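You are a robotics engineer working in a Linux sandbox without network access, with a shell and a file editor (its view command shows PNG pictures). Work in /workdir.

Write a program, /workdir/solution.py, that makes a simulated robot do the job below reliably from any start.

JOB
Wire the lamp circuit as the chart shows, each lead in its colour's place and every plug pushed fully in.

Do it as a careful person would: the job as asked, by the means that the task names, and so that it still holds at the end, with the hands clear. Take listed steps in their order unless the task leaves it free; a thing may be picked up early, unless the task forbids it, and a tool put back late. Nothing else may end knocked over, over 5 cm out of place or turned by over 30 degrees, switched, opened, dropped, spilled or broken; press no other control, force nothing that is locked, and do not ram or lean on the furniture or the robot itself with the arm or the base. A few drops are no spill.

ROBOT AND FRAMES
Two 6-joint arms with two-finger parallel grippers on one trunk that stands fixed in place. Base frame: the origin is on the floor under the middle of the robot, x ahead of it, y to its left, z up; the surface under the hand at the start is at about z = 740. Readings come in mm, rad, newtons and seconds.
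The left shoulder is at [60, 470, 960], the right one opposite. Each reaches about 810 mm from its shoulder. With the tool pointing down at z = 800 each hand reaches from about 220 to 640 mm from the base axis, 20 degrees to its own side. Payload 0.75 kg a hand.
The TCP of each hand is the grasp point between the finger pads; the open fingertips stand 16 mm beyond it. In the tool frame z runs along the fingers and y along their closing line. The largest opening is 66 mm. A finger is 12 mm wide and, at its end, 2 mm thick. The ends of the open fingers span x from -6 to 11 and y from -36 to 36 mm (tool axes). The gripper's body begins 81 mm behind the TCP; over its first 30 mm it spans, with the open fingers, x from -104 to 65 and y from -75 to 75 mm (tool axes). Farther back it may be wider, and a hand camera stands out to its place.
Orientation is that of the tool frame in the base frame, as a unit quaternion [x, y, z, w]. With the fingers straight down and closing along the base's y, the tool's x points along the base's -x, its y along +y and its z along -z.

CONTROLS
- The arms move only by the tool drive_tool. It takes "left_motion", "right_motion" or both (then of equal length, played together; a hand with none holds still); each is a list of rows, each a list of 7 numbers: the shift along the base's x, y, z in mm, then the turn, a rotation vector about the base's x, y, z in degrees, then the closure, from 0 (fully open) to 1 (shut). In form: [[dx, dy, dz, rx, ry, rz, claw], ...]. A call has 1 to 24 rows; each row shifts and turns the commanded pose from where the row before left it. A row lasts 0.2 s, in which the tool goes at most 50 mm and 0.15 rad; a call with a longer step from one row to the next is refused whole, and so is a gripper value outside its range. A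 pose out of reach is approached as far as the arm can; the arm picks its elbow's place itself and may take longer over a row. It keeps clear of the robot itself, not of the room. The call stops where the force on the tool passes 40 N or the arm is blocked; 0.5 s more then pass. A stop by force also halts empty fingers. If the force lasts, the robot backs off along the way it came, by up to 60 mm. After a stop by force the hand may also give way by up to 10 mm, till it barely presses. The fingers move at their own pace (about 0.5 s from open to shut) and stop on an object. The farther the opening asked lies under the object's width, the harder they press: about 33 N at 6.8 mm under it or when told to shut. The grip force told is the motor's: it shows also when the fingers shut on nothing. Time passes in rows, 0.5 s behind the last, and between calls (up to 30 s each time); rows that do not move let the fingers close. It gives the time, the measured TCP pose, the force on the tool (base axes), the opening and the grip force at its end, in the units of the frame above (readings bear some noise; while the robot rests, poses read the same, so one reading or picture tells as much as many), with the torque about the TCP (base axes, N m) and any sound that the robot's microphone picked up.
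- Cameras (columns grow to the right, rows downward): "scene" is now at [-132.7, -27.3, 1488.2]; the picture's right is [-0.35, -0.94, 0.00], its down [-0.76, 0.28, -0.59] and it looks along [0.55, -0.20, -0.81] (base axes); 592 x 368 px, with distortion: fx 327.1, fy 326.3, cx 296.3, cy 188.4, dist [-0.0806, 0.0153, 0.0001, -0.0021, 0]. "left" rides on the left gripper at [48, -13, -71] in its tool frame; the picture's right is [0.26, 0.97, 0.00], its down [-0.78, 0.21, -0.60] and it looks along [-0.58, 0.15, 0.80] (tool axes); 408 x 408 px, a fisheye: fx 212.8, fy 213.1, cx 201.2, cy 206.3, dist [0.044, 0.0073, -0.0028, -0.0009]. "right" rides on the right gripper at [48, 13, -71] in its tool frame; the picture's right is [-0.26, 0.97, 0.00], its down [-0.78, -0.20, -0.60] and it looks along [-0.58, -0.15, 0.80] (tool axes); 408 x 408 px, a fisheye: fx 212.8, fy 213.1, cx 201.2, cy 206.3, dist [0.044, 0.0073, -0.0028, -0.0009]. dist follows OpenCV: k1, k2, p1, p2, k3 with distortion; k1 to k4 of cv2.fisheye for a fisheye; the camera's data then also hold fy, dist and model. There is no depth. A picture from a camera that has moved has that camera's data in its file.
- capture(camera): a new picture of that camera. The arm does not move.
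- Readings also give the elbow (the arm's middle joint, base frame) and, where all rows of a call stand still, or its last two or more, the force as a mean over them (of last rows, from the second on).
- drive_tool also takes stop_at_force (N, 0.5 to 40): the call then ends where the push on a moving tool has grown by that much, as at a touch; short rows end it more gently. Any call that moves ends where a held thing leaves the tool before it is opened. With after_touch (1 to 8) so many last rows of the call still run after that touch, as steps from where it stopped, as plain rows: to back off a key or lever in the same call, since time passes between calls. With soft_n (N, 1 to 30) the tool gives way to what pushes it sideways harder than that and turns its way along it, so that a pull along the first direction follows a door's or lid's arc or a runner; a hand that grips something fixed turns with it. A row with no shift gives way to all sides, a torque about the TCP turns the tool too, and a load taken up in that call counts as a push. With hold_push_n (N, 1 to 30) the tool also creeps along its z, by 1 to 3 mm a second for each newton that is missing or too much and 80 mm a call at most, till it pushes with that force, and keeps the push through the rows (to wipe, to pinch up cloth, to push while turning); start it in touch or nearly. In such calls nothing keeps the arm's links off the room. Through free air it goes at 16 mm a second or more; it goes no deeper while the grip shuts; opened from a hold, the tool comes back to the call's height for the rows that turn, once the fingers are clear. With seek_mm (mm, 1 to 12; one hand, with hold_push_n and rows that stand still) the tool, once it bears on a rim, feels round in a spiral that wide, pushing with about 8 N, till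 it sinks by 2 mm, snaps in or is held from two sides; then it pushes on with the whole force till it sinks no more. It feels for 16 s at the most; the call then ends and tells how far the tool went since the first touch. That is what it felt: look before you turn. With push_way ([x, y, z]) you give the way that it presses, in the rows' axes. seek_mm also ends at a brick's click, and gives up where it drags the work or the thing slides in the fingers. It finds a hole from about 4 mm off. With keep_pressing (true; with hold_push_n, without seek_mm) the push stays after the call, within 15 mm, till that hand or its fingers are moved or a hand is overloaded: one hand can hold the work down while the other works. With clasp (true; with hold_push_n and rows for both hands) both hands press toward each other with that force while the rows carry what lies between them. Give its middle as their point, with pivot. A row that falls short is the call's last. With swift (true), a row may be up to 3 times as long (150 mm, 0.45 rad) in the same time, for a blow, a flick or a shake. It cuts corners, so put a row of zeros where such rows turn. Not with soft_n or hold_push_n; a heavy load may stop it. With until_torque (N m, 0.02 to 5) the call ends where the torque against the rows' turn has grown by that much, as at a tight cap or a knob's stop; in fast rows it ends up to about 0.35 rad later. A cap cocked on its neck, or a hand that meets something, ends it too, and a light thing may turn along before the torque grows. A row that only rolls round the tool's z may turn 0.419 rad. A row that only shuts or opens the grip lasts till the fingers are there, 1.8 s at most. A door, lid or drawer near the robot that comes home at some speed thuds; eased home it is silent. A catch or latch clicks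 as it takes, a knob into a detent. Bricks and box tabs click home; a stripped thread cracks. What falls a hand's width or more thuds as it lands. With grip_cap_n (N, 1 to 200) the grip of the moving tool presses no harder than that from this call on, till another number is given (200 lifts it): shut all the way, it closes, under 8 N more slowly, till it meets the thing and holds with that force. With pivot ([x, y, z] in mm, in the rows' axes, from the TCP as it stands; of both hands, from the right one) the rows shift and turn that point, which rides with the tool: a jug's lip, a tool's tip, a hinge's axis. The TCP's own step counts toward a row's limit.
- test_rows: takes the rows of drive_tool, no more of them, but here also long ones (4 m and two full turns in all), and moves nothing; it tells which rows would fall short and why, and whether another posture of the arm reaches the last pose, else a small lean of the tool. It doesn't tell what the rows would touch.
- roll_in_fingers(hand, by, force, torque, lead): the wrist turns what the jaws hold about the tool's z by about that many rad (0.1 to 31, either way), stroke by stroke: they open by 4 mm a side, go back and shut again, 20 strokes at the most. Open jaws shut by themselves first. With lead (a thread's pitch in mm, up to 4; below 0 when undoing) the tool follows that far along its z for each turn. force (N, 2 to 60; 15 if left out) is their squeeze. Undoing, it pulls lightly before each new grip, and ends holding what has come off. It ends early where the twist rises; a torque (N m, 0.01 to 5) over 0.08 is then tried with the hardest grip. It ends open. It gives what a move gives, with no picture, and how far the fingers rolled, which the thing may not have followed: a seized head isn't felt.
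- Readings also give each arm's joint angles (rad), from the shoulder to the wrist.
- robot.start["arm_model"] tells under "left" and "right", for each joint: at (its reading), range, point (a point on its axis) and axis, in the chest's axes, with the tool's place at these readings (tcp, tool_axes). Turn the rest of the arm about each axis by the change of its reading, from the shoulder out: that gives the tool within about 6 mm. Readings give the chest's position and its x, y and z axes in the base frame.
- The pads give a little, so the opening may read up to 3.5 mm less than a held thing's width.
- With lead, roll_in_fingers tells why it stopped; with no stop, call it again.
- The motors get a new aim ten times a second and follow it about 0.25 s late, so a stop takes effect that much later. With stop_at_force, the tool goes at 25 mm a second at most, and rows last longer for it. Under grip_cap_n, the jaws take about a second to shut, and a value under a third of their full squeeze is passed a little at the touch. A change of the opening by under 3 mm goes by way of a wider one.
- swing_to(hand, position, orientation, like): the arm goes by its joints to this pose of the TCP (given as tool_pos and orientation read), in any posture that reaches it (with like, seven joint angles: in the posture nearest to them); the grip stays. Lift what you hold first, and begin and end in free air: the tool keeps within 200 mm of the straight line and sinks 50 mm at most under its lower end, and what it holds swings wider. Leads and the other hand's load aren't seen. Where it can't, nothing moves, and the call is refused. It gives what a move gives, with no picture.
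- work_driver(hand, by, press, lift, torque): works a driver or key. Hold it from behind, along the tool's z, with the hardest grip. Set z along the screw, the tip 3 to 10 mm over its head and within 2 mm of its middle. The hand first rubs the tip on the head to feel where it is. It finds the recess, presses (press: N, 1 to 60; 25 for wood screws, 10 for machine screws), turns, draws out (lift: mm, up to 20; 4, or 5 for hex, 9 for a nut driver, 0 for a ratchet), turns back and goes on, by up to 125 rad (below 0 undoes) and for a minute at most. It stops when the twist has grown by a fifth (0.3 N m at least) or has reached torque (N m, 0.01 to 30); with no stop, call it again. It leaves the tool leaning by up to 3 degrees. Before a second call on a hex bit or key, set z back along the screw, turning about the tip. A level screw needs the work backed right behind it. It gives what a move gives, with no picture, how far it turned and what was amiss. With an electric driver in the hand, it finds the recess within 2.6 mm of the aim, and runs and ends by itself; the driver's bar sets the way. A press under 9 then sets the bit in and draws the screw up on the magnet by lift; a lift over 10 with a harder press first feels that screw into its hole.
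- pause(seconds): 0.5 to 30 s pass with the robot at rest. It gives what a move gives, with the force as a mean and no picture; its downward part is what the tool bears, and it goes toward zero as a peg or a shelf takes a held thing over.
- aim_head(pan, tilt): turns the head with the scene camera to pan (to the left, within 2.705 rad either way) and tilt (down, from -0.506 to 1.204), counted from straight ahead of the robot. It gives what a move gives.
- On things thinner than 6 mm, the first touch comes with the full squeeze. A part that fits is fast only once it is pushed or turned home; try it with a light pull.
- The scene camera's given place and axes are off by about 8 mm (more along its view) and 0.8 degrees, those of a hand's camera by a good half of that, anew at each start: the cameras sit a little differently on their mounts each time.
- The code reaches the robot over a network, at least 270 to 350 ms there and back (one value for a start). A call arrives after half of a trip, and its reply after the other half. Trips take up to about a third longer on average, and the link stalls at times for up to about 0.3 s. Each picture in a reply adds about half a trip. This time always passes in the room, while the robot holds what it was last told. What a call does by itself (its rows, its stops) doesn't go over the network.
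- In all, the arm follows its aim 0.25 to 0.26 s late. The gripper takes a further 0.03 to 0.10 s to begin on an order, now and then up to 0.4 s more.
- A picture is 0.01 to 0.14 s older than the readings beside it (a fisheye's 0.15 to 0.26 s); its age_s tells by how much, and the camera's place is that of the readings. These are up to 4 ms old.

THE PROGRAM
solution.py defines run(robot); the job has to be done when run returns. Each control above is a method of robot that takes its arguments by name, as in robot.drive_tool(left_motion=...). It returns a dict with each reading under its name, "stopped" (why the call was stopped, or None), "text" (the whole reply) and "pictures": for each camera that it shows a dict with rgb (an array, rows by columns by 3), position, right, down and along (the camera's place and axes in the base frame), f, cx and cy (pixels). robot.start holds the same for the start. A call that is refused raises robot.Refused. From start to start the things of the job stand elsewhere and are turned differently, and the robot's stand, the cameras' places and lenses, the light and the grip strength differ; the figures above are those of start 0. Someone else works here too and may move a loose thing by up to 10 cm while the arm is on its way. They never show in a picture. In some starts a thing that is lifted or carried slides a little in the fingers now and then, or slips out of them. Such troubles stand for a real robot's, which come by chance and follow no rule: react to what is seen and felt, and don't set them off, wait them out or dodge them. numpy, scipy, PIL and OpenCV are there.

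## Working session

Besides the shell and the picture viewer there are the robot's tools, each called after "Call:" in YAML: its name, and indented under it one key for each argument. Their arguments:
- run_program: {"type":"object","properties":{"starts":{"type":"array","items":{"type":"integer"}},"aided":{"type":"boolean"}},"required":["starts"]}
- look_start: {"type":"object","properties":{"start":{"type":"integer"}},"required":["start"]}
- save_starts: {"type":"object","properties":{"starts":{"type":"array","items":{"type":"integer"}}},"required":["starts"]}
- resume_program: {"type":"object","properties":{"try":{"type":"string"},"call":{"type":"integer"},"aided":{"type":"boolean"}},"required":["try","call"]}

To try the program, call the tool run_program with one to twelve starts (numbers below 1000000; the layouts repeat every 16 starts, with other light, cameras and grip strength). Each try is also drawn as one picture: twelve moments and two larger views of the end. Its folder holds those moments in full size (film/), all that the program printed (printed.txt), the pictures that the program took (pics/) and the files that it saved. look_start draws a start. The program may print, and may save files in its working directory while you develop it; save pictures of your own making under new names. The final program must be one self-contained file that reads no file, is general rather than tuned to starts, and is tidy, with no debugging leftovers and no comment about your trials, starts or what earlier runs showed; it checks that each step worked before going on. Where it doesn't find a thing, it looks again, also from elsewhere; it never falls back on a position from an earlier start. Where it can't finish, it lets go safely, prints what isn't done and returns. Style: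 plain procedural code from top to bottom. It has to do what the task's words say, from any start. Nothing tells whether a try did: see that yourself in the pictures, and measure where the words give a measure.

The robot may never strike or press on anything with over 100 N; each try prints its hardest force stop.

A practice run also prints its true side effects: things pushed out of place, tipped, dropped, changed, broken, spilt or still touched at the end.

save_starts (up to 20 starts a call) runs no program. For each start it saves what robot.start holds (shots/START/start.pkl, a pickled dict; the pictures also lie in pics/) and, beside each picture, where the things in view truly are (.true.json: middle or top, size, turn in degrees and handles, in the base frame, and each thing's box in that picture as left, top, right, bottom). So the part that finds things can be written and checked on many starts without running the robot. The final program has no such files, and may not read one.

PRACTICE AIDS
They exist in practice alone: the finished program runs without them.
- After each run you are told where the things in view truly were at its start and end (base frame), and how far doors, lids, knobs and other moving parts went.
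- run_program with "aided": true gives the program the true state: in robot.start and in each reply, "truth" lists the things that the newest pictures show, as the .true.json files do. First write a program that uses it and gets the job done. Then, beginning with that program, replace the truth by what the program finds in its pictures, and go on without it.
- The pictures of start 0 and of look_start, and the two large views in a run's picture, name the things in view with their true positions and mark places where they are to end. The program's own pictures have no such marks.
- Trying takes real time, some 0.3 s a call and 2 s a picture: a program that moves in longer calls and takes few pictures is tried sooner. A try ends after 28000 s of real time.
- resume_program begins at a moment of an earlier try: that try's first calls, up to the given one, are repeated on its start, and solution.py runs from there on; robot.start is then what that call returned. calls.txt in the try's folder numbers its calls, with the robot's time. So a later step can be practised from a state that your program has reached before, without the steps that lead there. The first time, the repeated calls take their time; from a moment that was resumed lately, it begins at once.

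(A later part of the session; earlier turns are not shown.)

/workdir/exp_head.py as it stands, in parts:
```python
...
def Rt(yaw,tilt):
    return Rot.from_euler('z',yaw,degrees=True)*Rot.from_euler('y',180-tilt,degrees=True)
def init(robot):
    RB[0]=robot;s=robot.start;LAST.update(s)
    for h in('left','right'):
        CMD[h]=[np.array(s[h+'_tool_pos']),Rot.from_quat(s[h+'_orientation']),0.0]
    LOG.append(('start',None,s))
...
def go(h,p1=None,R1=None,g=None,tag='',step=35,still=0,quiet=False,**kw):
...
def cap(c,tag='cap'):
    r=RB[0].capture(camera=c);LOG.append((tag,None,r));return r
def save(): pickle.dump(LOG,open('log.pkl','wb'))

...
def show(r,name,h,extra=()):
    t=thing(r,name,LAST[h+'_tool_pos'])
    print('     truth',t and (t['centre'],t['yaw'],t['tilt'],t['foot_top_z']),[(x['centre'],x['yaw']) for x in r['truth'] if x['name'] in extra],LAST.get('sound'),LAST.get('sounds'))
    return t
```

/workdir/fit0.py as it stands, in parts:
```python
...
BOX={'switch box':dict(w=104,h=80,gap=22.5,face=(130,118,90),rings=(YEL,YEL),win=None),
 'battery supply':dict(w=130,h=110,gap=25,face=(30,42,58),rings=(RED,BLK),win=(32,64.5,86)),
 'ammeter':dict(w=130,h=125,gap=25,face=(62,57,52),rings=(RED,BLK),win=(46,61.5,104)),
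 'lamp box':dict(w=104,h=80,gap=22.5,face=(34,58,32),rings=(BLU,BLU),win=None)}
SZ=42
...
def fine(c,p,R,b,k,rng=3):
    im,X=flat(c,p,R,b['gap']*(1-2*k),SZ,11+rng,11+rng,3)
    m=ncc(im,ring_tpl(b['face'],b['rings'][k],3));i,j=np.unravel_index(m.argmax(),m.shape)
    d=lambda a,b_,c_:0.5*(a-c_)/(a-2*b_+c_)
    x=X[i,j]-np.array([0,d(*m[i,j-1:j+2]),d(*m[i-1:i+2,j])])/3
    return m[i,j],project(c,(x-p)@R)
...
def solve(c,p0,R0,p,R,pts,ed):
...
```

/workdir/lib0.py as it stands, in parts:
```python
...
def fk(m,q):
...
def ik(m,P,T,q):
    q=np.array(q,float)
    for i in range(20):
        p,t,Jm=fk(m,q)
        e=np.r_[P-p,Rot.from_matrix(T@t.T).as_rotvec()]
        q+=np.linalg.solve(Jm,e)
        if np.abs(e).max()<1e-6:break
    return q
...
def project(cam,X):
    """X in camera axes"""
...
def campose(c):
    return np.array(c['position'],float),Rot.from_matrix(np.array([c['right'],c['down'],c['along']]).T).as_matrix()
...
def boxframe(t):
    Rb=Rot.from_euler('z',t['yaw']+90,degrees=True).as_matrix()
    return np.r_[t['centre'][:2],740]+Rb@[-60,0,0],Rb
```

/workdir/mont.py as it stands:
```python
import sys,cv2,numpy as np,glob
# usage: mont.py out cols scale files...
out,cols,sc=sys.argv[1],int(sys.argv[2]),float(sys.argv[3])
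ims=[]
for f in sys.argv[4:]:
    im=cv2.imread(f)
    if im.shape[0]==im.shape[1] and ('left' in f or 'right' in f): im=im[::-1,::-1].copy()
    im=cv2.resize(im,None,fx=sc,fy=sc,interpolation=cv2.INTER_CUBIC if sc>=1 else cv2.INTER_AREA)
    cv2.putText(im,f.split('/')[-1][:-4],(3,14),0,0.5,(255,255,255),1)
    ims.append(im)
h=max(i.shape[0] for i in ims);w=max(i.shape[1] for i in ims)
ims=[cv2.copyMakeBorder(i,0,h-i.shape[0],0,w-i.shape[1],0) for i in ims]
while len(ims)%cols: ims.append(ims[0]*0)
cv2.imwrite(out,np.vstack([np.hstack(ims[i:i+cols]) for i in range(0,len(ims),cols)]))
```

View /workdir/tmp/a.png

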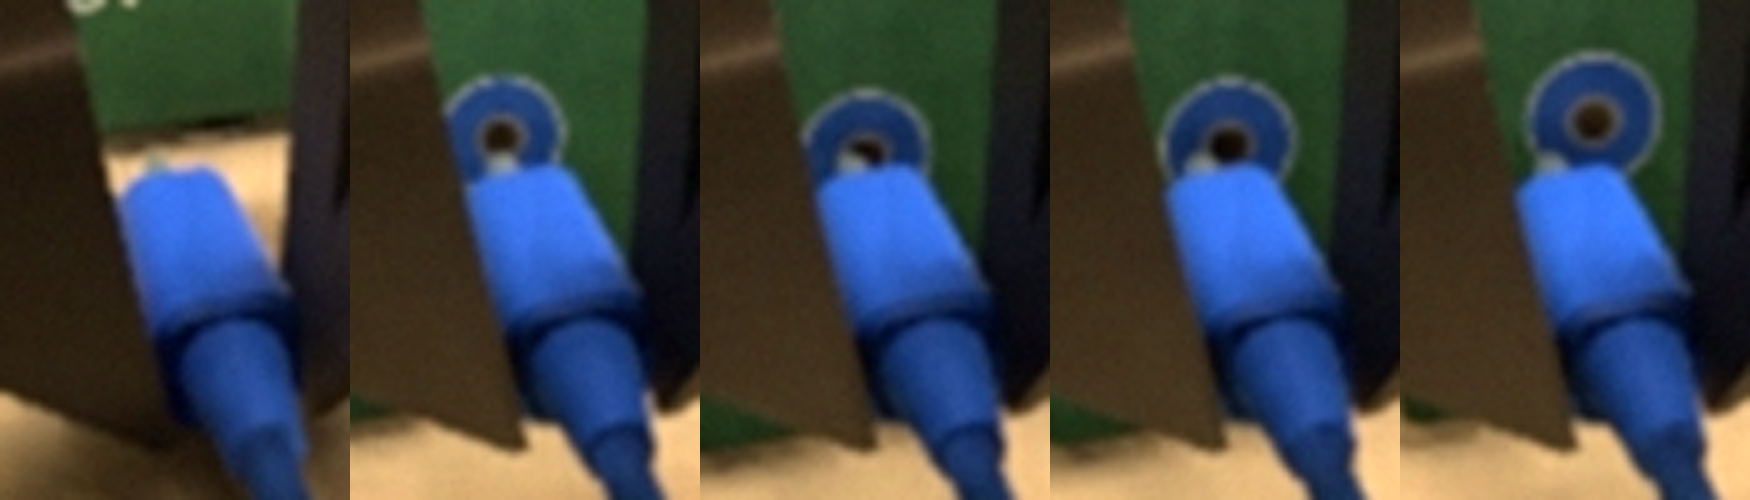

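```bash
cd /workdir; cat > an1.py <<'EOF'
from fit0 import *
np.set_printoptions(precision=1,suppress=True,linewidth=220)
L=pickle.load(open('runs/004_start5/log.pkl','rb'))
T={x['name']:x for x in L[0][2]['truth']};m=L[0][2]['arm_model']['right']
b=BOX['ammeter'];o,Rb=boxframe(T['ammeter'])
off=None;q0=None
for i in range(138,234,2):
    tag,cmd,r=L[i];c=L[i+1][2]['pictures']['right'];p,R=campose(c);p=p-o+[3,4,-2];R=Rot.from_rotvec([-.7,0,1.8],degrees=True).as_matrix()@R
    sc,u=fine(c,p,R,b,1,6)
    X=np.array([0,-25,SZ]);v=project(c,(X-p)@R)
    Jy=np.array([project(c,(X+e-p)@R)-v for e in([0,1,0],[0,0,1])]).T
    e=np.linalg.solve(Jy,u-v)
    q=np.array(r['right_joint angles'])[J]
    qc=ik(m,cmd[1]+[0,-81,0],Rot.from_rotvec([0,-.5,.5],degrees=True).as_matrix()@cmd[2],q)
    if q0 is None:q0=q
    P,_,Jm=fk(m,q);F=np.r_[np.array(r['right_wrist_force'])/1000,r['right_moment']]
    print(tag.ljust(10),'%.2f'%sc,np.round(e,1),'dq',((q-q0)*1000).round().astype(int),'lag',((qc-q)*1000).round().astype(int),'tau',Jm.T@F);q0=q
EOF
python3 an1.py
```

```text
sweep0 4   0.30 [1.6 1.9] dq [0 0 0 0 0 0] lag [ -5  -3 -25  10  23 -16] tau [-0.1  0.9  0.8  0.2  0.2  0.1]
sweep0 8   0.37 [1.9 1.9] dq [ -7   0 -12   3   3 -10] lag [ -5   3 -27  12  23 -18] tau [-0.1  1.3  1.8  0.3  0.8  0. ]
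sweep0 12  0.44 [1.6 1.6] dq [ -7   0 -11   4   0  -9] lag [ -4  10 -30  12  26 -20] tau [-0.3  0.7  2.5  0.3  1.4  0. ]
sweep0 16  0.47 [1.4 1.8] dq [ -4   4 -14   3   6 -11] lag [ -6  14 -30  13  24 -20] tau [-0.7  0.3  2.4  0.3  1.6  0.1]
sweep0 12  0.46 [1.4 1.9] dq [ 0  0  0  0 -2  4] lag [  0   6 -16   9  22 -13] tau [-0.2 -0.5 -1.3 -0.2 -0.6 -0. ]
sweep0 8   0.44 [1.8 1.7] dq [ 4  0 13 -5 -2 10] lag [  2  -1 -15  10  21 -12] tau [ 0.5 -0.8 -1.8 -0.2 -1.  -0. ]
sweep0 4   0.37 [1.9 1.8] dq [ 5  0 14 -5 -5 13] lag [  4  -7 -15  10  23 -13] tau [ 0.2 -0.1 -2.3 -0.3 -1.5 -0.1]
sweep0 0   0.30 [1.8 2. ] dq [ 7  0 13 -4 -2 10] lag [  3 -14 -15  10  22 -12] tau [ 0.6  0.2 -2.3 -0.2 -1.7 -0. ]
sweep0 -4  0.30 [1.5 2.3] dq [ 7 -7 11 -5 -2 11] lag [  3 -14 -13  11  21 -12] tau [ 0.7 -0.1 -2.4 -0.2 -1.6 -0. ]
sweep0 -8  0.31 [1.4 2. ] dq [ 9 -7 16 -5 -3 15] lag [  1 -13 -16  11  21 -16] tau [ 1.1  0.3 -2.2 -0.1 -1.6 -0. ]
sweep0 -12 0.32 [1.2 2. ] dq [ 5 -6  8 -4 -2  9] lag [  2 -14 -11  11  20 -13] tau [ 0.7  0.4 -2.1 -0.2 -1.6 -0. ]
sweep0 -16 0.31 [1.2 2.3] dq [ 5 -6 16 -7 -5 14] lag [  4 -14 -14  14  23 -16] tau [ 0.6  0.4 -2.2 -0.2 -1.6 -0. ]
sweep0 -12 0.31 [1.2 2.4] dq [ 0  0  2  2  0 -4] lag [ -3  -8 -29  16  25 -23] tau [-0.2  1.6  1.2  0.2  0.3  0. ]
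sweep0 -8  0.36 [1.1 2.4] dq [ -1  -2 -14   5   7 -12] lag [ -8   1 -28  15  21 -23] tau [0.1 1.4 1.7 0.3 0.6 0. ]
sweep0 -4  0.33 [1.  1.8] dq [ -6   0 -11   5   2 -10] lag [ -9   7 -30  15  22 -24] tau [-0.2  1.2  2.2  0.3  1.1  0. ]
sweep0 0   0.36 [1.2 1.9] dq [ -7   0 -14   4   3 -11] lag [ -9  14 -29  15  22 -24] tau [-0.5  0.1  2.   0.2  1.3  0. ]
sweep1 4   0.63 [0.4 1.8] dq [  0  10 -22   7  11  -7] lag [ -4  14 -26  12  21 -19] tau [-0.1 -0.2  2.   0.3  1.4  0. ]
sweep1 8   0.81 [0.9 1.8] dq [  0  11 -16   2   7   0] lag [  0  13 -30  13  24 -21] tau [-0.6  0.7  2.6  0.3  1.6  0. ]
sweep1 12  0.91 [1.6 1.9] dq [  0   7 -17   3  10  -3] lag [  5  16 -34  14  25 -20] tau [-0.7  0.5  2.2  0.2  1.4  0. ]
sweep1 16  0.97 [1.1 1.7] dq [  7  10 -21   4  12   0] lag [  2  16 -33  14  24 -23] tau [-0.7  1.   2.7  0.3  1.6  0.1]
sweep1 12  0.97 [1.3 1.9] dq [ 0  0  0  0 -7  0] lag [ -2   6 -13  10  20 -20] tau [ 0.1 -0.8 -1.4 -0.1 -0.7  0.1]
sweep1 8   0.97 [1.3 1.9] dq [  0   0  21  -2 -10   0] lag [ -7  -4 -13   8  19 -18] tau [ 0.8 -0.4 -2.1 -0.1 -1.3  0. ]
sweep1 4   0.92 [1.5 2. ] dq [ -3  -2  19  -5 -11   0] lag [ -8 -12 -12  10  20 -16] tau [ 1.   0.  -2.3 -0.1 -1.7 -0. ]
sweep1 0   0.57 [0.5 2.2] dq [ -4  -8  19  -4 -10   2] lag [ -9 -14 -12  10  20 -16] tau [ 0.7  0.9 -1.6 -0.  -1.4  0. ]
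sweep1 -4  0.30 [1.5 2.2] dq [ -5 -13  23  -5 -11   0] lag [ -8 -11 -15  11  20 -14] tau [ 0.4  0.2 -2.4 -0.2 -1.6 -0. ]
sweep1 -8  0.43 [6.6 6.5] dq [ -7  -7  15  -4 -10   1] lag [ -6 -13 -12  11  20 -13] tau [ 1.   0.4 -2.3 -0.1 -1.7 -0. ]
sweep1 -12 0.44 [4.1 6.6] dq [-2 -8 18 -3 -9  2] lag [ -8 -15 -11  10  19 -13] tau [ 0.9  0.4 -2.2 -0.1 -1.6 -0. ]
sweep1 -16 0.43 [-1.1  6.6] dq [ -7 -11  19  -4 -10   2] lag [ -6 -13 -12  10  20 -14] tau [ 0.9  0.4 -2.3 -0.1 -1.6 -0. ]
sweep1 -12 0.43 [-2.3  6.6] dq [ 0 -1 -2  0  7  0] lag [ -1  -3 -28  14  22 -15] tau [-0.3  1.5  1.5  0.1  0.5 -0. ]
sweep1 -8  0.39 [-0.4  6.6] dq [  0   0 -17   4  10   0] lag [  3   7 -30  14  22 -17] tau [-0.5  1.2  2.2  0.2  1.  -0. ]
sweep1 -4  0.37 [3.8 6.6] dq [  6   3 -19   3  11   0] lag [  2  13 -29  15  21 -19] tau [-0.9  0.5  2.4  0.1  1.5 -0. ]
sweep1 0   0.41 [1.4 1.8] dq [  3  12 -23   6   8   0] lag [  3  11 -26  13  24 -21] tau [-0.7  0.1  2.3  0.2  1.5  0. ]
sweep2 4   0.41 [1.8 2. ] dq [ 0  0 -5  7 11 -9] lag [  3   3 -22  10  20 -18] tau [-0.8  1.1  2.2  0.2  1.1  0. ]
sweep2 8   0.40 [1.7 2. ] dq [ 0  0  0  1  5 -3] lag [  3  -4 -23  13  22 -20] tau [ 0.2  1.   0.5  0.1 -0.1  0. ]
sweep2 12  0.37 [6.6 6.6] dq [ 2 -1 -2  4  7 -7] lag [  1 -11 -22  13  23 -19] tau [-0.1  1.3  0.5  0.1 -0.1  0. ]
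sweep2 16  0.36 [6.  6.6] dq [ 0 -6  0  3  7 -6] lag [  1 -12 -23  13  23 -19] tau [-0.2  1.6  0.1  0.1 -0.4  0.1]
sweep2 12  0.37 [1.4 1.8] dq [ 0  0  0  0 -3  0] lag [  1  -5 -22  10  19 -13] tau [-0.4  0.9  0.4  0.   0.1  0. ]
sweep2 8   0.44 [1.4 1.7] dq [ 0  0 -2 -3 -9  4] lag [  1   3 -19   9  20 -11] tau [-0.1  0.3  0.5  0.   0.3 -0. ]
sweep2 4   0.46 [1.6 1.5] dq [ 0  0  0 -4 -7  5] lag [  1  10 -18   9  20 -11] tau [-0.4 -0.7  0.8 -0.   0.8 -0. ]
sweep2 0   0.43 [1.6 1.7] dq [ 0  7  0 -5 -7  7] lag [  1  11 -17  10  20 -12] tau [-0.2 -1.   0.2 -0.1  0.5 -0.1]
sweep2 -4  0.38 [1.7 1.6] dq [ 0  5  0 -3 -5  4] lag [  1  13 -16   9  17 -10] tau [-0.1 -1.   0.  -0.1  0.4 -0. ]
sweep2 -8  0.34 [1.5 1.6] dq [ 0  9  0 -6 -9  8] lag [  1  12 -16  11  19 -13] tau [-1.  -1.1 -0.2 -0.3  0.4 -0. ]
sweep2 -12 0.33 [1.7 1.9] dq [ 0  7  0 -5 -9  7] lag [  1  13 -15  12  21 -14] tau [ 0.  -1.  -0.1 -0.   0.3 -0. ]
sweep2 -16 0.34 [1.3 1.9] dq [ 0  9  0 -3 -5  5] lag [  1  12 -15  11  19 -13] tau [-0.4 -1.1 -0.2 -0.1  0.3  0. ]
sweep2 -12 0.32 [1.5 2. ] dq [0 0 2 0 0 2] lag [  1   4 -17  15  26 -21] tau [ 0.5 -0.4 -0.8 -0.1 -0.5 -0. ]
sweep2 -8  0.30 [1.4 1.8] dq [ 2  0  0  5 12 -5] lag [ -1  -4 -18  14  21 -22] tau [-0.2  0.6  0.3  0.   0.   0. ]
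sweep2 -4  0.29 [1.7 2.3] dq [ 0  0  0  5  7 -9] lag [ -1 -12 -18  13  21 -18] tau [ 0.7  1.  -0.6  0.1 -0.8  0. ]
sweep2 0   0.29 [ 6.3 -6.4] dq [ 0 -4  0  4  5 -3] lag [ -1 -15 -19  13  24 -21] tau [-0.2  1.5 -0.3 -0.  -0.7  0. ]
```

```bash
cd /workdir; sed -n 15,20p runs/005_start5/calls.txt; cat exp_head.py > solution.py; cat >> solution.py <<'EOF'
def run(robot):
    init(robot);h='right';N='blue banana plug';CMD[h][2]=1
    go(h,CMD[h][0]+[-20,-1.2,1.5],quiet=True)
    go(h,CMD[h][0]+[20,0,0],tag='pre',step=10,still=1);show(cap(h),N,h,['lamp box'])
    for i in range(20):
        r=go(h,CMD[h][0]+[3,0,0],tag='push',still=1)
        show(cap(h) if i in(2,4,7,12,19) else r,N,h,['lamp box'])
        if 'sound' in r['text'] or 'click' in r['text']: print(r['text'][-300:],r.keys())
    r=go(h,CMD[h][0]+[-15,0,0],tag='relax',still=1);show(r,N,h,['lamp box'])
    go(h,g=0.65,tag='open');show(cap(h),N,h,['lamp box'])
    go(h,CMD[h][0]+[-30,0,40],tag='away');show(cap(h),N,h,['lamp box'])
    save()
EOF
```

```text
15 16.5 s capture
16 17.7 s drive_tool
17 19.1 s drive_tool
18 19.5 s capture
19 20.8 s drive_tool
20 22.0 s drive_tool
```

Call:
resume_program:
  try: "runs/005_start5"
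  call: 18
  aided: true

```text
start 5: the program ran to its end; ended at 54 s after 33 calls; force stops 0; side effects: none; picture: runs/006_start5/film.png
truly, at the start (base frame, mm): red test lead middle [318.0, 212.0, 743.0]; red banana plug middle [396.0, 291.0, 746.0], turned -90.0 degrees; red banana plug middle [395.0, 131.0, 746.0], turned -90.0 degrees; yellow test lead middle [314.0, 215.0, 742.0]; yellow banana plug middle [417.0, 349.0, 746.0], turned -86.0 degrees; yellow banana plug middle [433.0, 95.0, 746.0], turned -86.0 degrees; blue test lead middle [333.0, -104.0, 743.0]; blue banana plug middle [393.0, -11.0, 746.0], turned -79.0 degrees; blue banana plug middle [424.0, -168.0, 746.0], turned -79.0 degrees; black test lead middle [274.0, -81.0, 742.0]; black banana plug middle [402.0, 28.0, 746.0], turned -98.0 degrees; black banana plug middle [365.0, -223.0, 746.0], turned -98.0 degrees; ammeter middle [550.0, 0.0, 802.0], turned -90.0 degrees; lamp box middle [537.0, -135.0, 800.0], turned -89.0 degrees; battery supply middle [550.0, 155.0, 795.0], turned -90.0 degrees; switch box middle [539.0, 297.0, 780.0], turned -89.0 degrees
truly, at the end (base frame, mm): red test lead middle [318.0, 212.0, 743.0]; red banana plug middle [396.0, 291.0, 746.0], turned -90.0 degrees; red banana plug middle [395.0, 131.0, 746.0], turned -90.0 degrees; yellow test lead middle [314.0, 215.0, 742.0]; yellow banana plug middle [417.0, 349.0, 746.0], turned -86.0 degrees; yellow banana plug middle [433.0, 95.0, 746.0], turned -86.0 degrees; blue test lead middle [360.0, -55.0, 758.0]; blue banana plug middle [400.0, 10.0, 746.0], turned -97.0 degrees; blue banana plug middle [474.0, -108.0, 782.0], turned -91.0 degrees; black test lead middle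 [274.0, -81.0, 742.0]; black banana plug middle [402.0, 28.0, 746.0], turned -98.0 degrees; black banana plug middle [365.0, -223.0, 746.0], turned -98.0 degrees; lamp box middle [548.0, -132.0, 800.0], turned -92.0 degrees; ammeter middle [550.0, 0.0, 802.0], turned -90.0 degrees; battery supply middle [550.0, 155.0, 795.0], turned -90.0 degrees; switch box middle [539.0, 297.0, 780.0], turned -89.0 degrees
12.8, 7.7] w 11.0 25.0 
     truth ([461.0, -114.0, 781.0], -90.0, 93, [773.0, 788.0]) [([537.0, -135.0, 800.0], -89.0)] None None
19 push pos [445.1, -113.7, 791.0] err [-14.2   3.2  -2.9] [-0.4  0.9  0.1] F [-18.7, -12.7, 7.8] w 11.1 24.8 
     truth ([462.0, -112.0, 780.0], -90.0, 93, [773.0, 788.0]) [([538.0, -134.0, 800.0], -90.0)] None None
21 push pos [446.3, -112.4, 790.7] err [-16.    4.5  -3.2] [-0.4  0.9  0.2] F [-19.1, -12.1, 9.4] w 11.1 25.0 
     truth ([463.0, -111.0, 780.0], -90.0, 94, [772.0, 788.0]) [([539.0, -134.0, 800.0], -91.0)] None None
22 push pos [448.4, -110.4, 790.2] err [-16.9   6.5  -3.7] [-0.5  0.9  0.5] F [-19.3, -12.3, 8.0] w 11.0 25.1 
     truth ([465.0, -109.0, 780.0], -91.0, 94, [772.0, 788.0]) [([540.0, -133.0, 800.0], -92.0)] None None
23 push pos [450.1, -108.8, 789.8] err [-18.2   8.1  -4.1] [-0.4  0.9  0.6] F [-20.0, -11.4, 8.1] w 11.0 25.4 
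     truth ([467.0, -108.0, 780.0], -91.0, 95, [771.0, 788.0]) [([541.0, -133.0, 800.0], -93.0)] None None
24 push pos [457.2, -107.8, 790.2] err [-14.1   9.1  -3.7] [0.  0.6 0.8] F [-12.9, -7.6, 4.5] w 11.3 25.0 
     truth ([474.0, -106.0, 781.0], -91.0, 93, [773.0, 788.0]) [([548.0, -132.0, 800.0], -93.0)] None None
25 push pos [457.4, -107.6, 790.2] err [-16.9   9.3  -3.7] [-0.2  0.9  0.8] F [-18.0, -10.6, 6.8] w 11.3 24.5 
     truth ([474.0, -106.0, 781.0], -92.0, 93, [773.0, 788.0]) [([548.0, -132.0, 800.0], -93.0)] None None
26 push pos [457.7, -107.2, 789.7] err [-19.6   9.7  -4.2] [-0.4  1.1  1. ] F [-20.0, -11.6, 7.9] w 11.3 25.2 
     truth ([474.0, -106.0, 780.0], -92.0, 94, [773.0, 788.0]) [([548.0, -132.0, 800.0], -93.0)] None None
27 push pos [458.3, -106.7, 788.6] err [-22.   10.2  -5.3] [-0.5  1.3  0.8] F [-21.2, -13.3, 9.7] w 11.4 25.1 
     truth ([475.0, -106.0, 780.0], -93.0, 95, [771.0, 789.0]) [([548.0, -132.0, 800.0], -93.0)] None None
29 relax pos [458.0, -107.4, 788.2] err [-7.3  9.5 -5.7] [0.3 0.4 0.8] F [-0.2, 6.9, 1.4] w 11.3 25.1 
     truth ([475.0, -106.0, 780.0], -92.0, 95, [771.0, 789.0]) [([548.0, -132.0, 800.0], -93.0)] None None
30 open pos [463.6, -113.1, 788.1] err [-1.7  3.8 -5.8] [0.3 0.3 0.3] F [3.8, 5.4, -1.4] w 23.4 0.1 
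     truth ([475.0, -106.0, 782.0], -91.0, 90, [776.0, 788.0]) [([548.0, -132.0, 800.0], -93.0)] None None
32 away pos [439.4, -116.7, 825.7] err [ 4.1  0.2 -8.2] [-0.2  0.2 -0.1] F [4.2, 5.4, -3.7] w 23.5 0.0 
     truth ([474.0, -108.0, 782.0], -91.0, 90, [776.0, 788.0]) [([548.0, -132.0, 800.0], -92.0)] None None
```

```bash
cd /workdir; d=$(ls -d runs/*|tail -1); echo $d; cat $d/printed.txt | paste - - | sed 's/err \[[^]]*\] \[[^]]*\]//; s/None None//' | cut -c1-200; python3 mont.py tmp/a.png 4 1.1 $(ls $d/pics/*right.png | tail -8)
```

```text
runs/006_start5
2 pre pos [420.2, -116.7, 794.3]  F [-4.8, -4.8, 2.7] w 11.0 24.9 	     truth ([438.0, -115.0, 783.0], -89.0, 91, [777.0, 790.0]) [([537.0, -135.0, 800.0], -89.0)] 
4 push pos [422.6, -116.4, 794.3]  F [-4.4, -5.1, 1.2] w 11.0 25.2 	     truth ([440.0, -114.0, 783.0], -89.0, 91, [777.0, 790.0]) [([537.0, -135.0, 800.0], -89.0)] 
5 push pos [425.3, -116.9, 795.1]  F [-4.9, -4.9, 1.4] w 10.9 25.4 	     truth ([443.0, -115.0, 784.0], -89.0, 91, [777.0, 790.0]) [([537.0, -135.0, 800.0], -89.0)] 
6 push pos [428.0, -117.7, 794.2]  F [-4.9, -4.8, 2.1] w 10.9 24.5 	     truth ([446.0, -116.0, 783.0], -89.0, 91, [776.0, 789.0]) [([537.0, -135.0, 800.0], -89.0)] 
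8 push pos [430.6, -117.1, 794.0]  F [-3.9, -6.1, 1.7] w 10.9 25.3 	     truth ([448.0, -115.0, 783.0], -89.0, 91, [776.0, 789.0]) [([537.0, -135.0, 800.0], -89.0)] 
9 push pos [432.7, -117.2, 792.8]  F [-3.9, -3.6, 0.5] w 10.9 25.2 	     truth ([451.0, -115.0, 782.0], -89.0, 91, [775.0, 788.0]) [([537.0, -135.0, 800.0], -89.0)] 
11 push pos [434.9, -117.1, 792.7]  F [-7.2, -6.7, 1.5] w 10.9 24.9 	     truth ([452.0, -115.0, 782.0], -89.0, 91, [775.0, 788.0]) [([537.0, -135.0, 800.0], -89.0)] 
12 push pos [438.1, -116.8, 792.6]  F [-7.6, -5.8, 3.5] w 10.9 24.8 	     truth ([456.0, -115.0, 782.0], -89.0, 91, [775.0, 788.0]) [([537.0, -135.0, 800.0], -89.0)] 
13 push pos [440.4, -116.9, 792.6]  F [-7.7, -8.7, 3.7] w 10.9 25.1 	     truth ([458.0, -115.0, 782.0], -89.0, 91, [775.0, 788.0]) [([537.0, -135.0, 800.0], -89.0)] 
15 push pos [441.1, -116.7, 792.6]  F [-10.5, -8.5, 4.0] w 10.9 25.1 	     truth ([459.0, -115.0, 782.0], -89.0, 91, [775.0, 788.0]) [([537.0, -135.0, 800.0], -89.0)] 
16 push pos [442.4, -116.8, 792.7]  F [-13.2, -10.6, 5.9] w 10.9 24.9 	     truth ([460.0, -115.0, 782.0], -89.0, 91, [775.0, 788.0]) [([537.0, -135.0, 800.0], -89.0)] 
17 push pos [442.8, -115.8, 791.7]  F [-15.7, -12.6, 8.8] w 11.0 25.1 	     truth ([460.0, -114.0, 781.0], -90.0, 92, [774.0, 788.0]) [([537.0, -135.0, 800.0], -89.0)] 
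18 push pos [443.6, -115.0, 791.0]  F [-17.3, -12.8, 7.7] w 11.0 25.0 	     truth ([461.0, -114.0, 781.0], -90.0, 93, [773.0, 788.0]) [([537.0, -135.0, 800.0], -89.0)] 
19 push pos [445.1, -113.7, 791.0]  F [-18.7, -12.7, 7.8] w 11.1 24.8 	     truth ([462.0, -112.0, 780.0], -90.0, 93, [773.0, 788.0]) [([538.0, -134.0, 800.0], -90.0)] 
21 push pos [446.3, -112.4, 790.7]  F [-19.1, -12.1, 9.4] w 11.1 25.0 	     truth ([463.0, -111.0, 780.0], -90.0, 94, [772.0, 788.0]) [([539.0, -134.0, 800.0], -91.0)] 
22 push pos [448.4, -110.4, 790.2]  F [-19.3, -12.3, 8.0] w 11.0 25.1 	     truth ([465.0, -109.0, 780.0], -91.0, 94, [772.0, 788.0]) [([540.0, -133.0, 800.0], -92.0)] 
23 push pos [450.1, -108.8, 789.8]  F [-20.0, -11.4, 8.1] w 11.0 25.4 	     truth ([467.0, -108.0, 780.0], -91.0, 95, [771.0, 788.0]) [([541.0, -133.0, 800.0], -93.0)] 
24 push pos [457.2, -107.8, 790.2]  F [-12.9, -7.6, 4.5] w 11.3 25.0 	     truth ([474.0, -106.0, 781.0], -91.0, 93, [773.0, 788.0]) [([548.0, -132.0, 800.0], -93.0)] 
25 push pos [457.4, -107.6, 790.2]  F [-18.0, -10.6, 6.8] w 11.3 24.5 	     truth ([474.0, -106.0, 781.0], -92.0, 93, [773.0, 788.0]) [([548.0, -132.0, 800.0], -93.0)] 
26 push pos [457.7, -107.2, 789.7]  F [-20.0, -11.6, 7.9] w 11.3 25.2 	     truth ([474.0, -106.0, 780.0], -92.0, 94, [773.0, 788.0]) [([548.0, -132.0, 800.0], -93.0)] 
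27 push pos [458.3, -106.7, 788.6]  F [-21.2, -13.3, 9.7] w 11.4 25.1 	     truth ([475.0, -106.0, 780.0], -93.0, 95, [771.0, 789.0]) [([548.0, -132.0, 800.0], -93.0)] 
29 relax pos [458.0, -107.4, 788.2]  F [-0.2, 6.9, 1.4] w 11.3 25.1 	     truth ([475.0, -106.0, 780.0], -92.0, 95, [771.0, 789.0]) [([548.0, -132.0, 800.0], -93.0)] 
30 open pos [463.6, -113.1, 788.1]  F [3.8, 5.4, -1.4] w 23.4 0.1 	     truth ([475.0, -106.0, 782.0], -91.0, 90, [776.0, 788.0]) [([548.0, -132.0, 800.0], -93.0)] 
32 away pos [439.4, -116.7, 825.7]  F [4.2, 5.4, -3.7] w 23.5 0.0 	     truth ([474.0, -108.0, 782.0], -91.0, 90, [776.0, 788.0]) [([548.0, -132.0, 800.0], -92.0)] 
```

View /workdir/tmp/a.png

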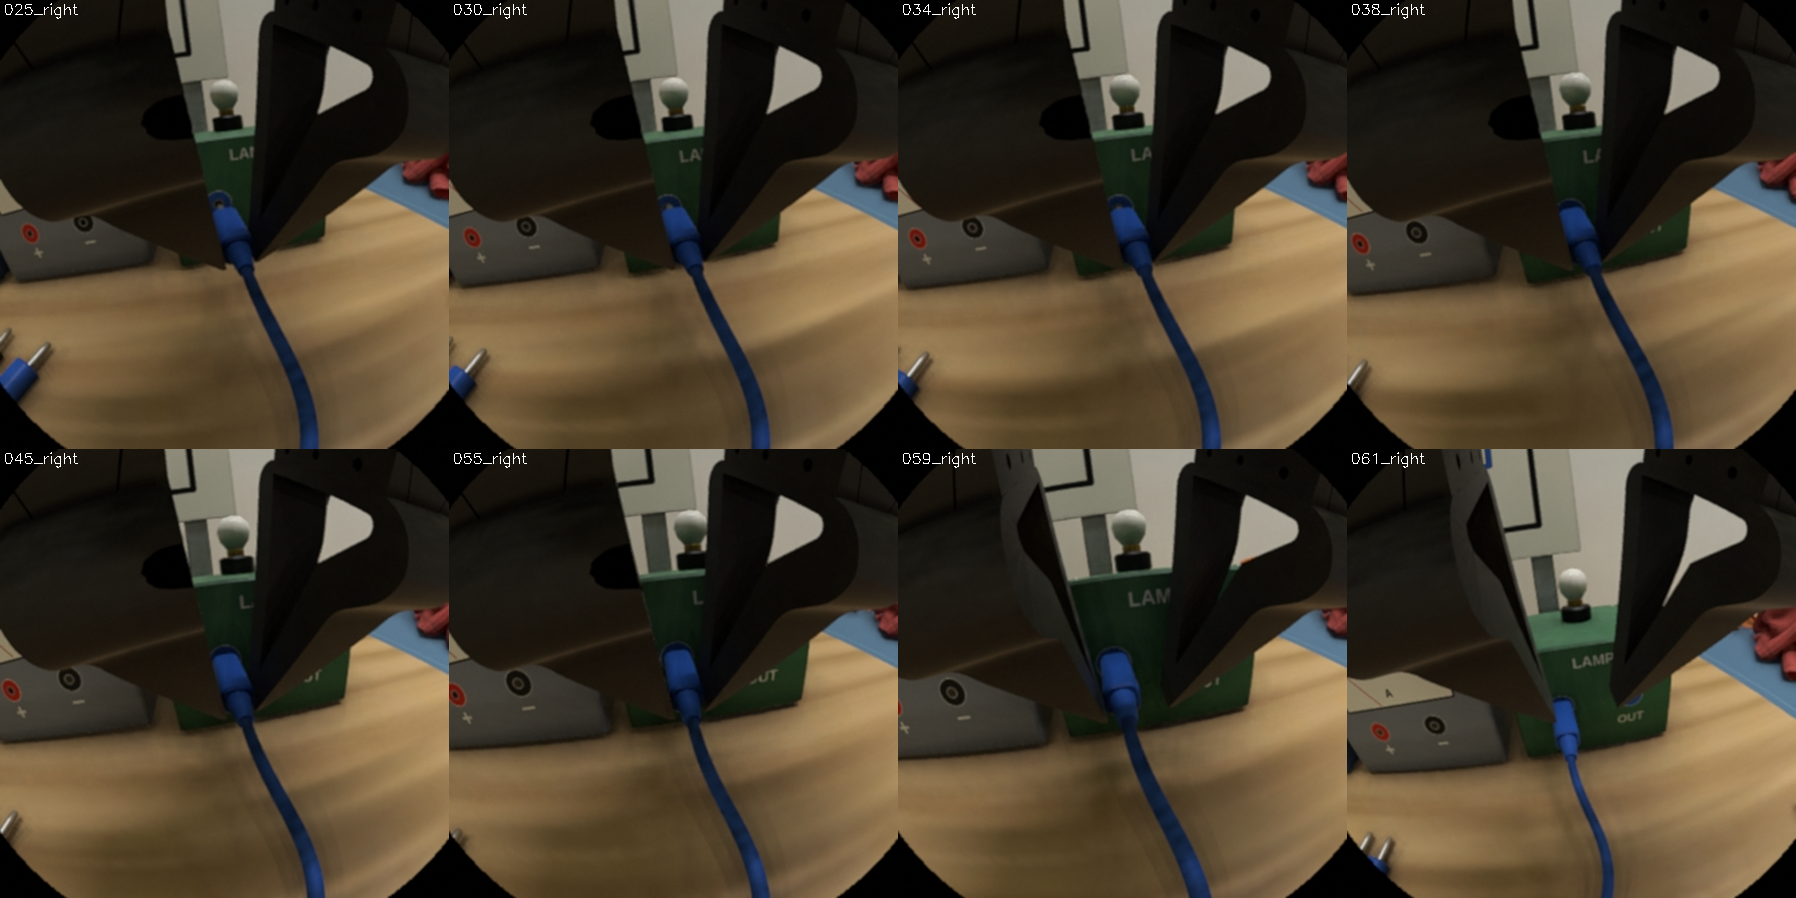

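```bash
cd /workdir; cat exp_head.py > solution.py; sed -n '3,24p' lib0.py | sed '/^def Rt/,$d' >> solution.py; cat >> solution.py <<'EOF'
def run(robot):
    init(robot);rng=np.random.default_rng(1)
    T={x['name']:x for x in robot.start['truth']}
    bx=T['battery supply']['centre'][0]-60;by=T['battery supply']['centre'][1]
    go('right',[330,-380,1000],Rt(0,0))
    robot.aim_head(pan=0,tilt=0.9)
    for h,sg in(('left',1),('right',-1)):
        m=robot.start['arm_model'][h]
        q=lambda:np.array(LAST[h+'_joint angles'])[J]
        def ok(p,R):
            w=np.array(p)-R.apply([0,0,200])
            return np.linalg.norm(w-[60,470*sg,960])<575
        go(h,[330,200*sg,950],Rt(0,0))
        for x,tl in((270,0),(270,10),(280,20),(300,20),(320,20),(300,30),(320,30),(340,30)):
            p,R,_=CMD[h];R1=Rt(0,tl)
            a=np.array([x+100,200*sg,760]);b=np.array([x,200*sg,760])
            if h=='left':print(x,tl,robot.test_rows(**{h+'_motion':[list(a-p)+list((R1*R.inv()).as_rotvec(degrees=True))+[0.],list(b-a)+[0,0,0,0]]}))
        go(h,[310,170*sg,800],Rt(0,0))
        for g in(0,0.3,0.6,0.83):
            go(h,g=g,tag='fing',still=1);cap(h,'fing')
        go(h,[330,200*sg,850],Rt(0,20),0)
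        n=0
        while n<13:
            tl=rng.uniform(10,40)
            p=np.array([bx-rng.uniform(50,160),(rng.uniform(by-150,by+170) if sg>0 else rng.uniform(by-330,by)),rng.uniform(790,880) if n%2 else rng.uniform(785,810)])
            R=Rot.from_euler('x',rng.uniform(-10,10)-sg*10*(n%3==0),degrees=True)*Rt(rng.uniform(-20,20),tl)
            if not ok(p,R) or p[0]<335 or (tl<22 and p[0]>bx-100):continue
            w=p-R.apply([0,0,200])
            qq=ik(m,p,R.as_matrix(),q())
            if qq[4]<0.35:continue
            go(h,p,R,tag='view',still=1);cap(h,'view');n+=1
        p=np.array([bx-60,(by+25 if sg>0 else by-270),795]);R=Rt(0,25)
        go(h,p,R,tag='jt');qc=ik(m,p,R.as_matrix(),q())
        for i in range(24):
            P,Tt,_=fk(m,qc+rng.normal(0,1,6)*[.012,.02,.02,.02,.02,.02])
            go(h,P,Rot.from_matrix(Tt),tag='jt',still=1)
        go(h,[330,380*sg,1000],Rt(0,0))
    cap('scene')
    save()
EOF
```

```text
(no output)
```

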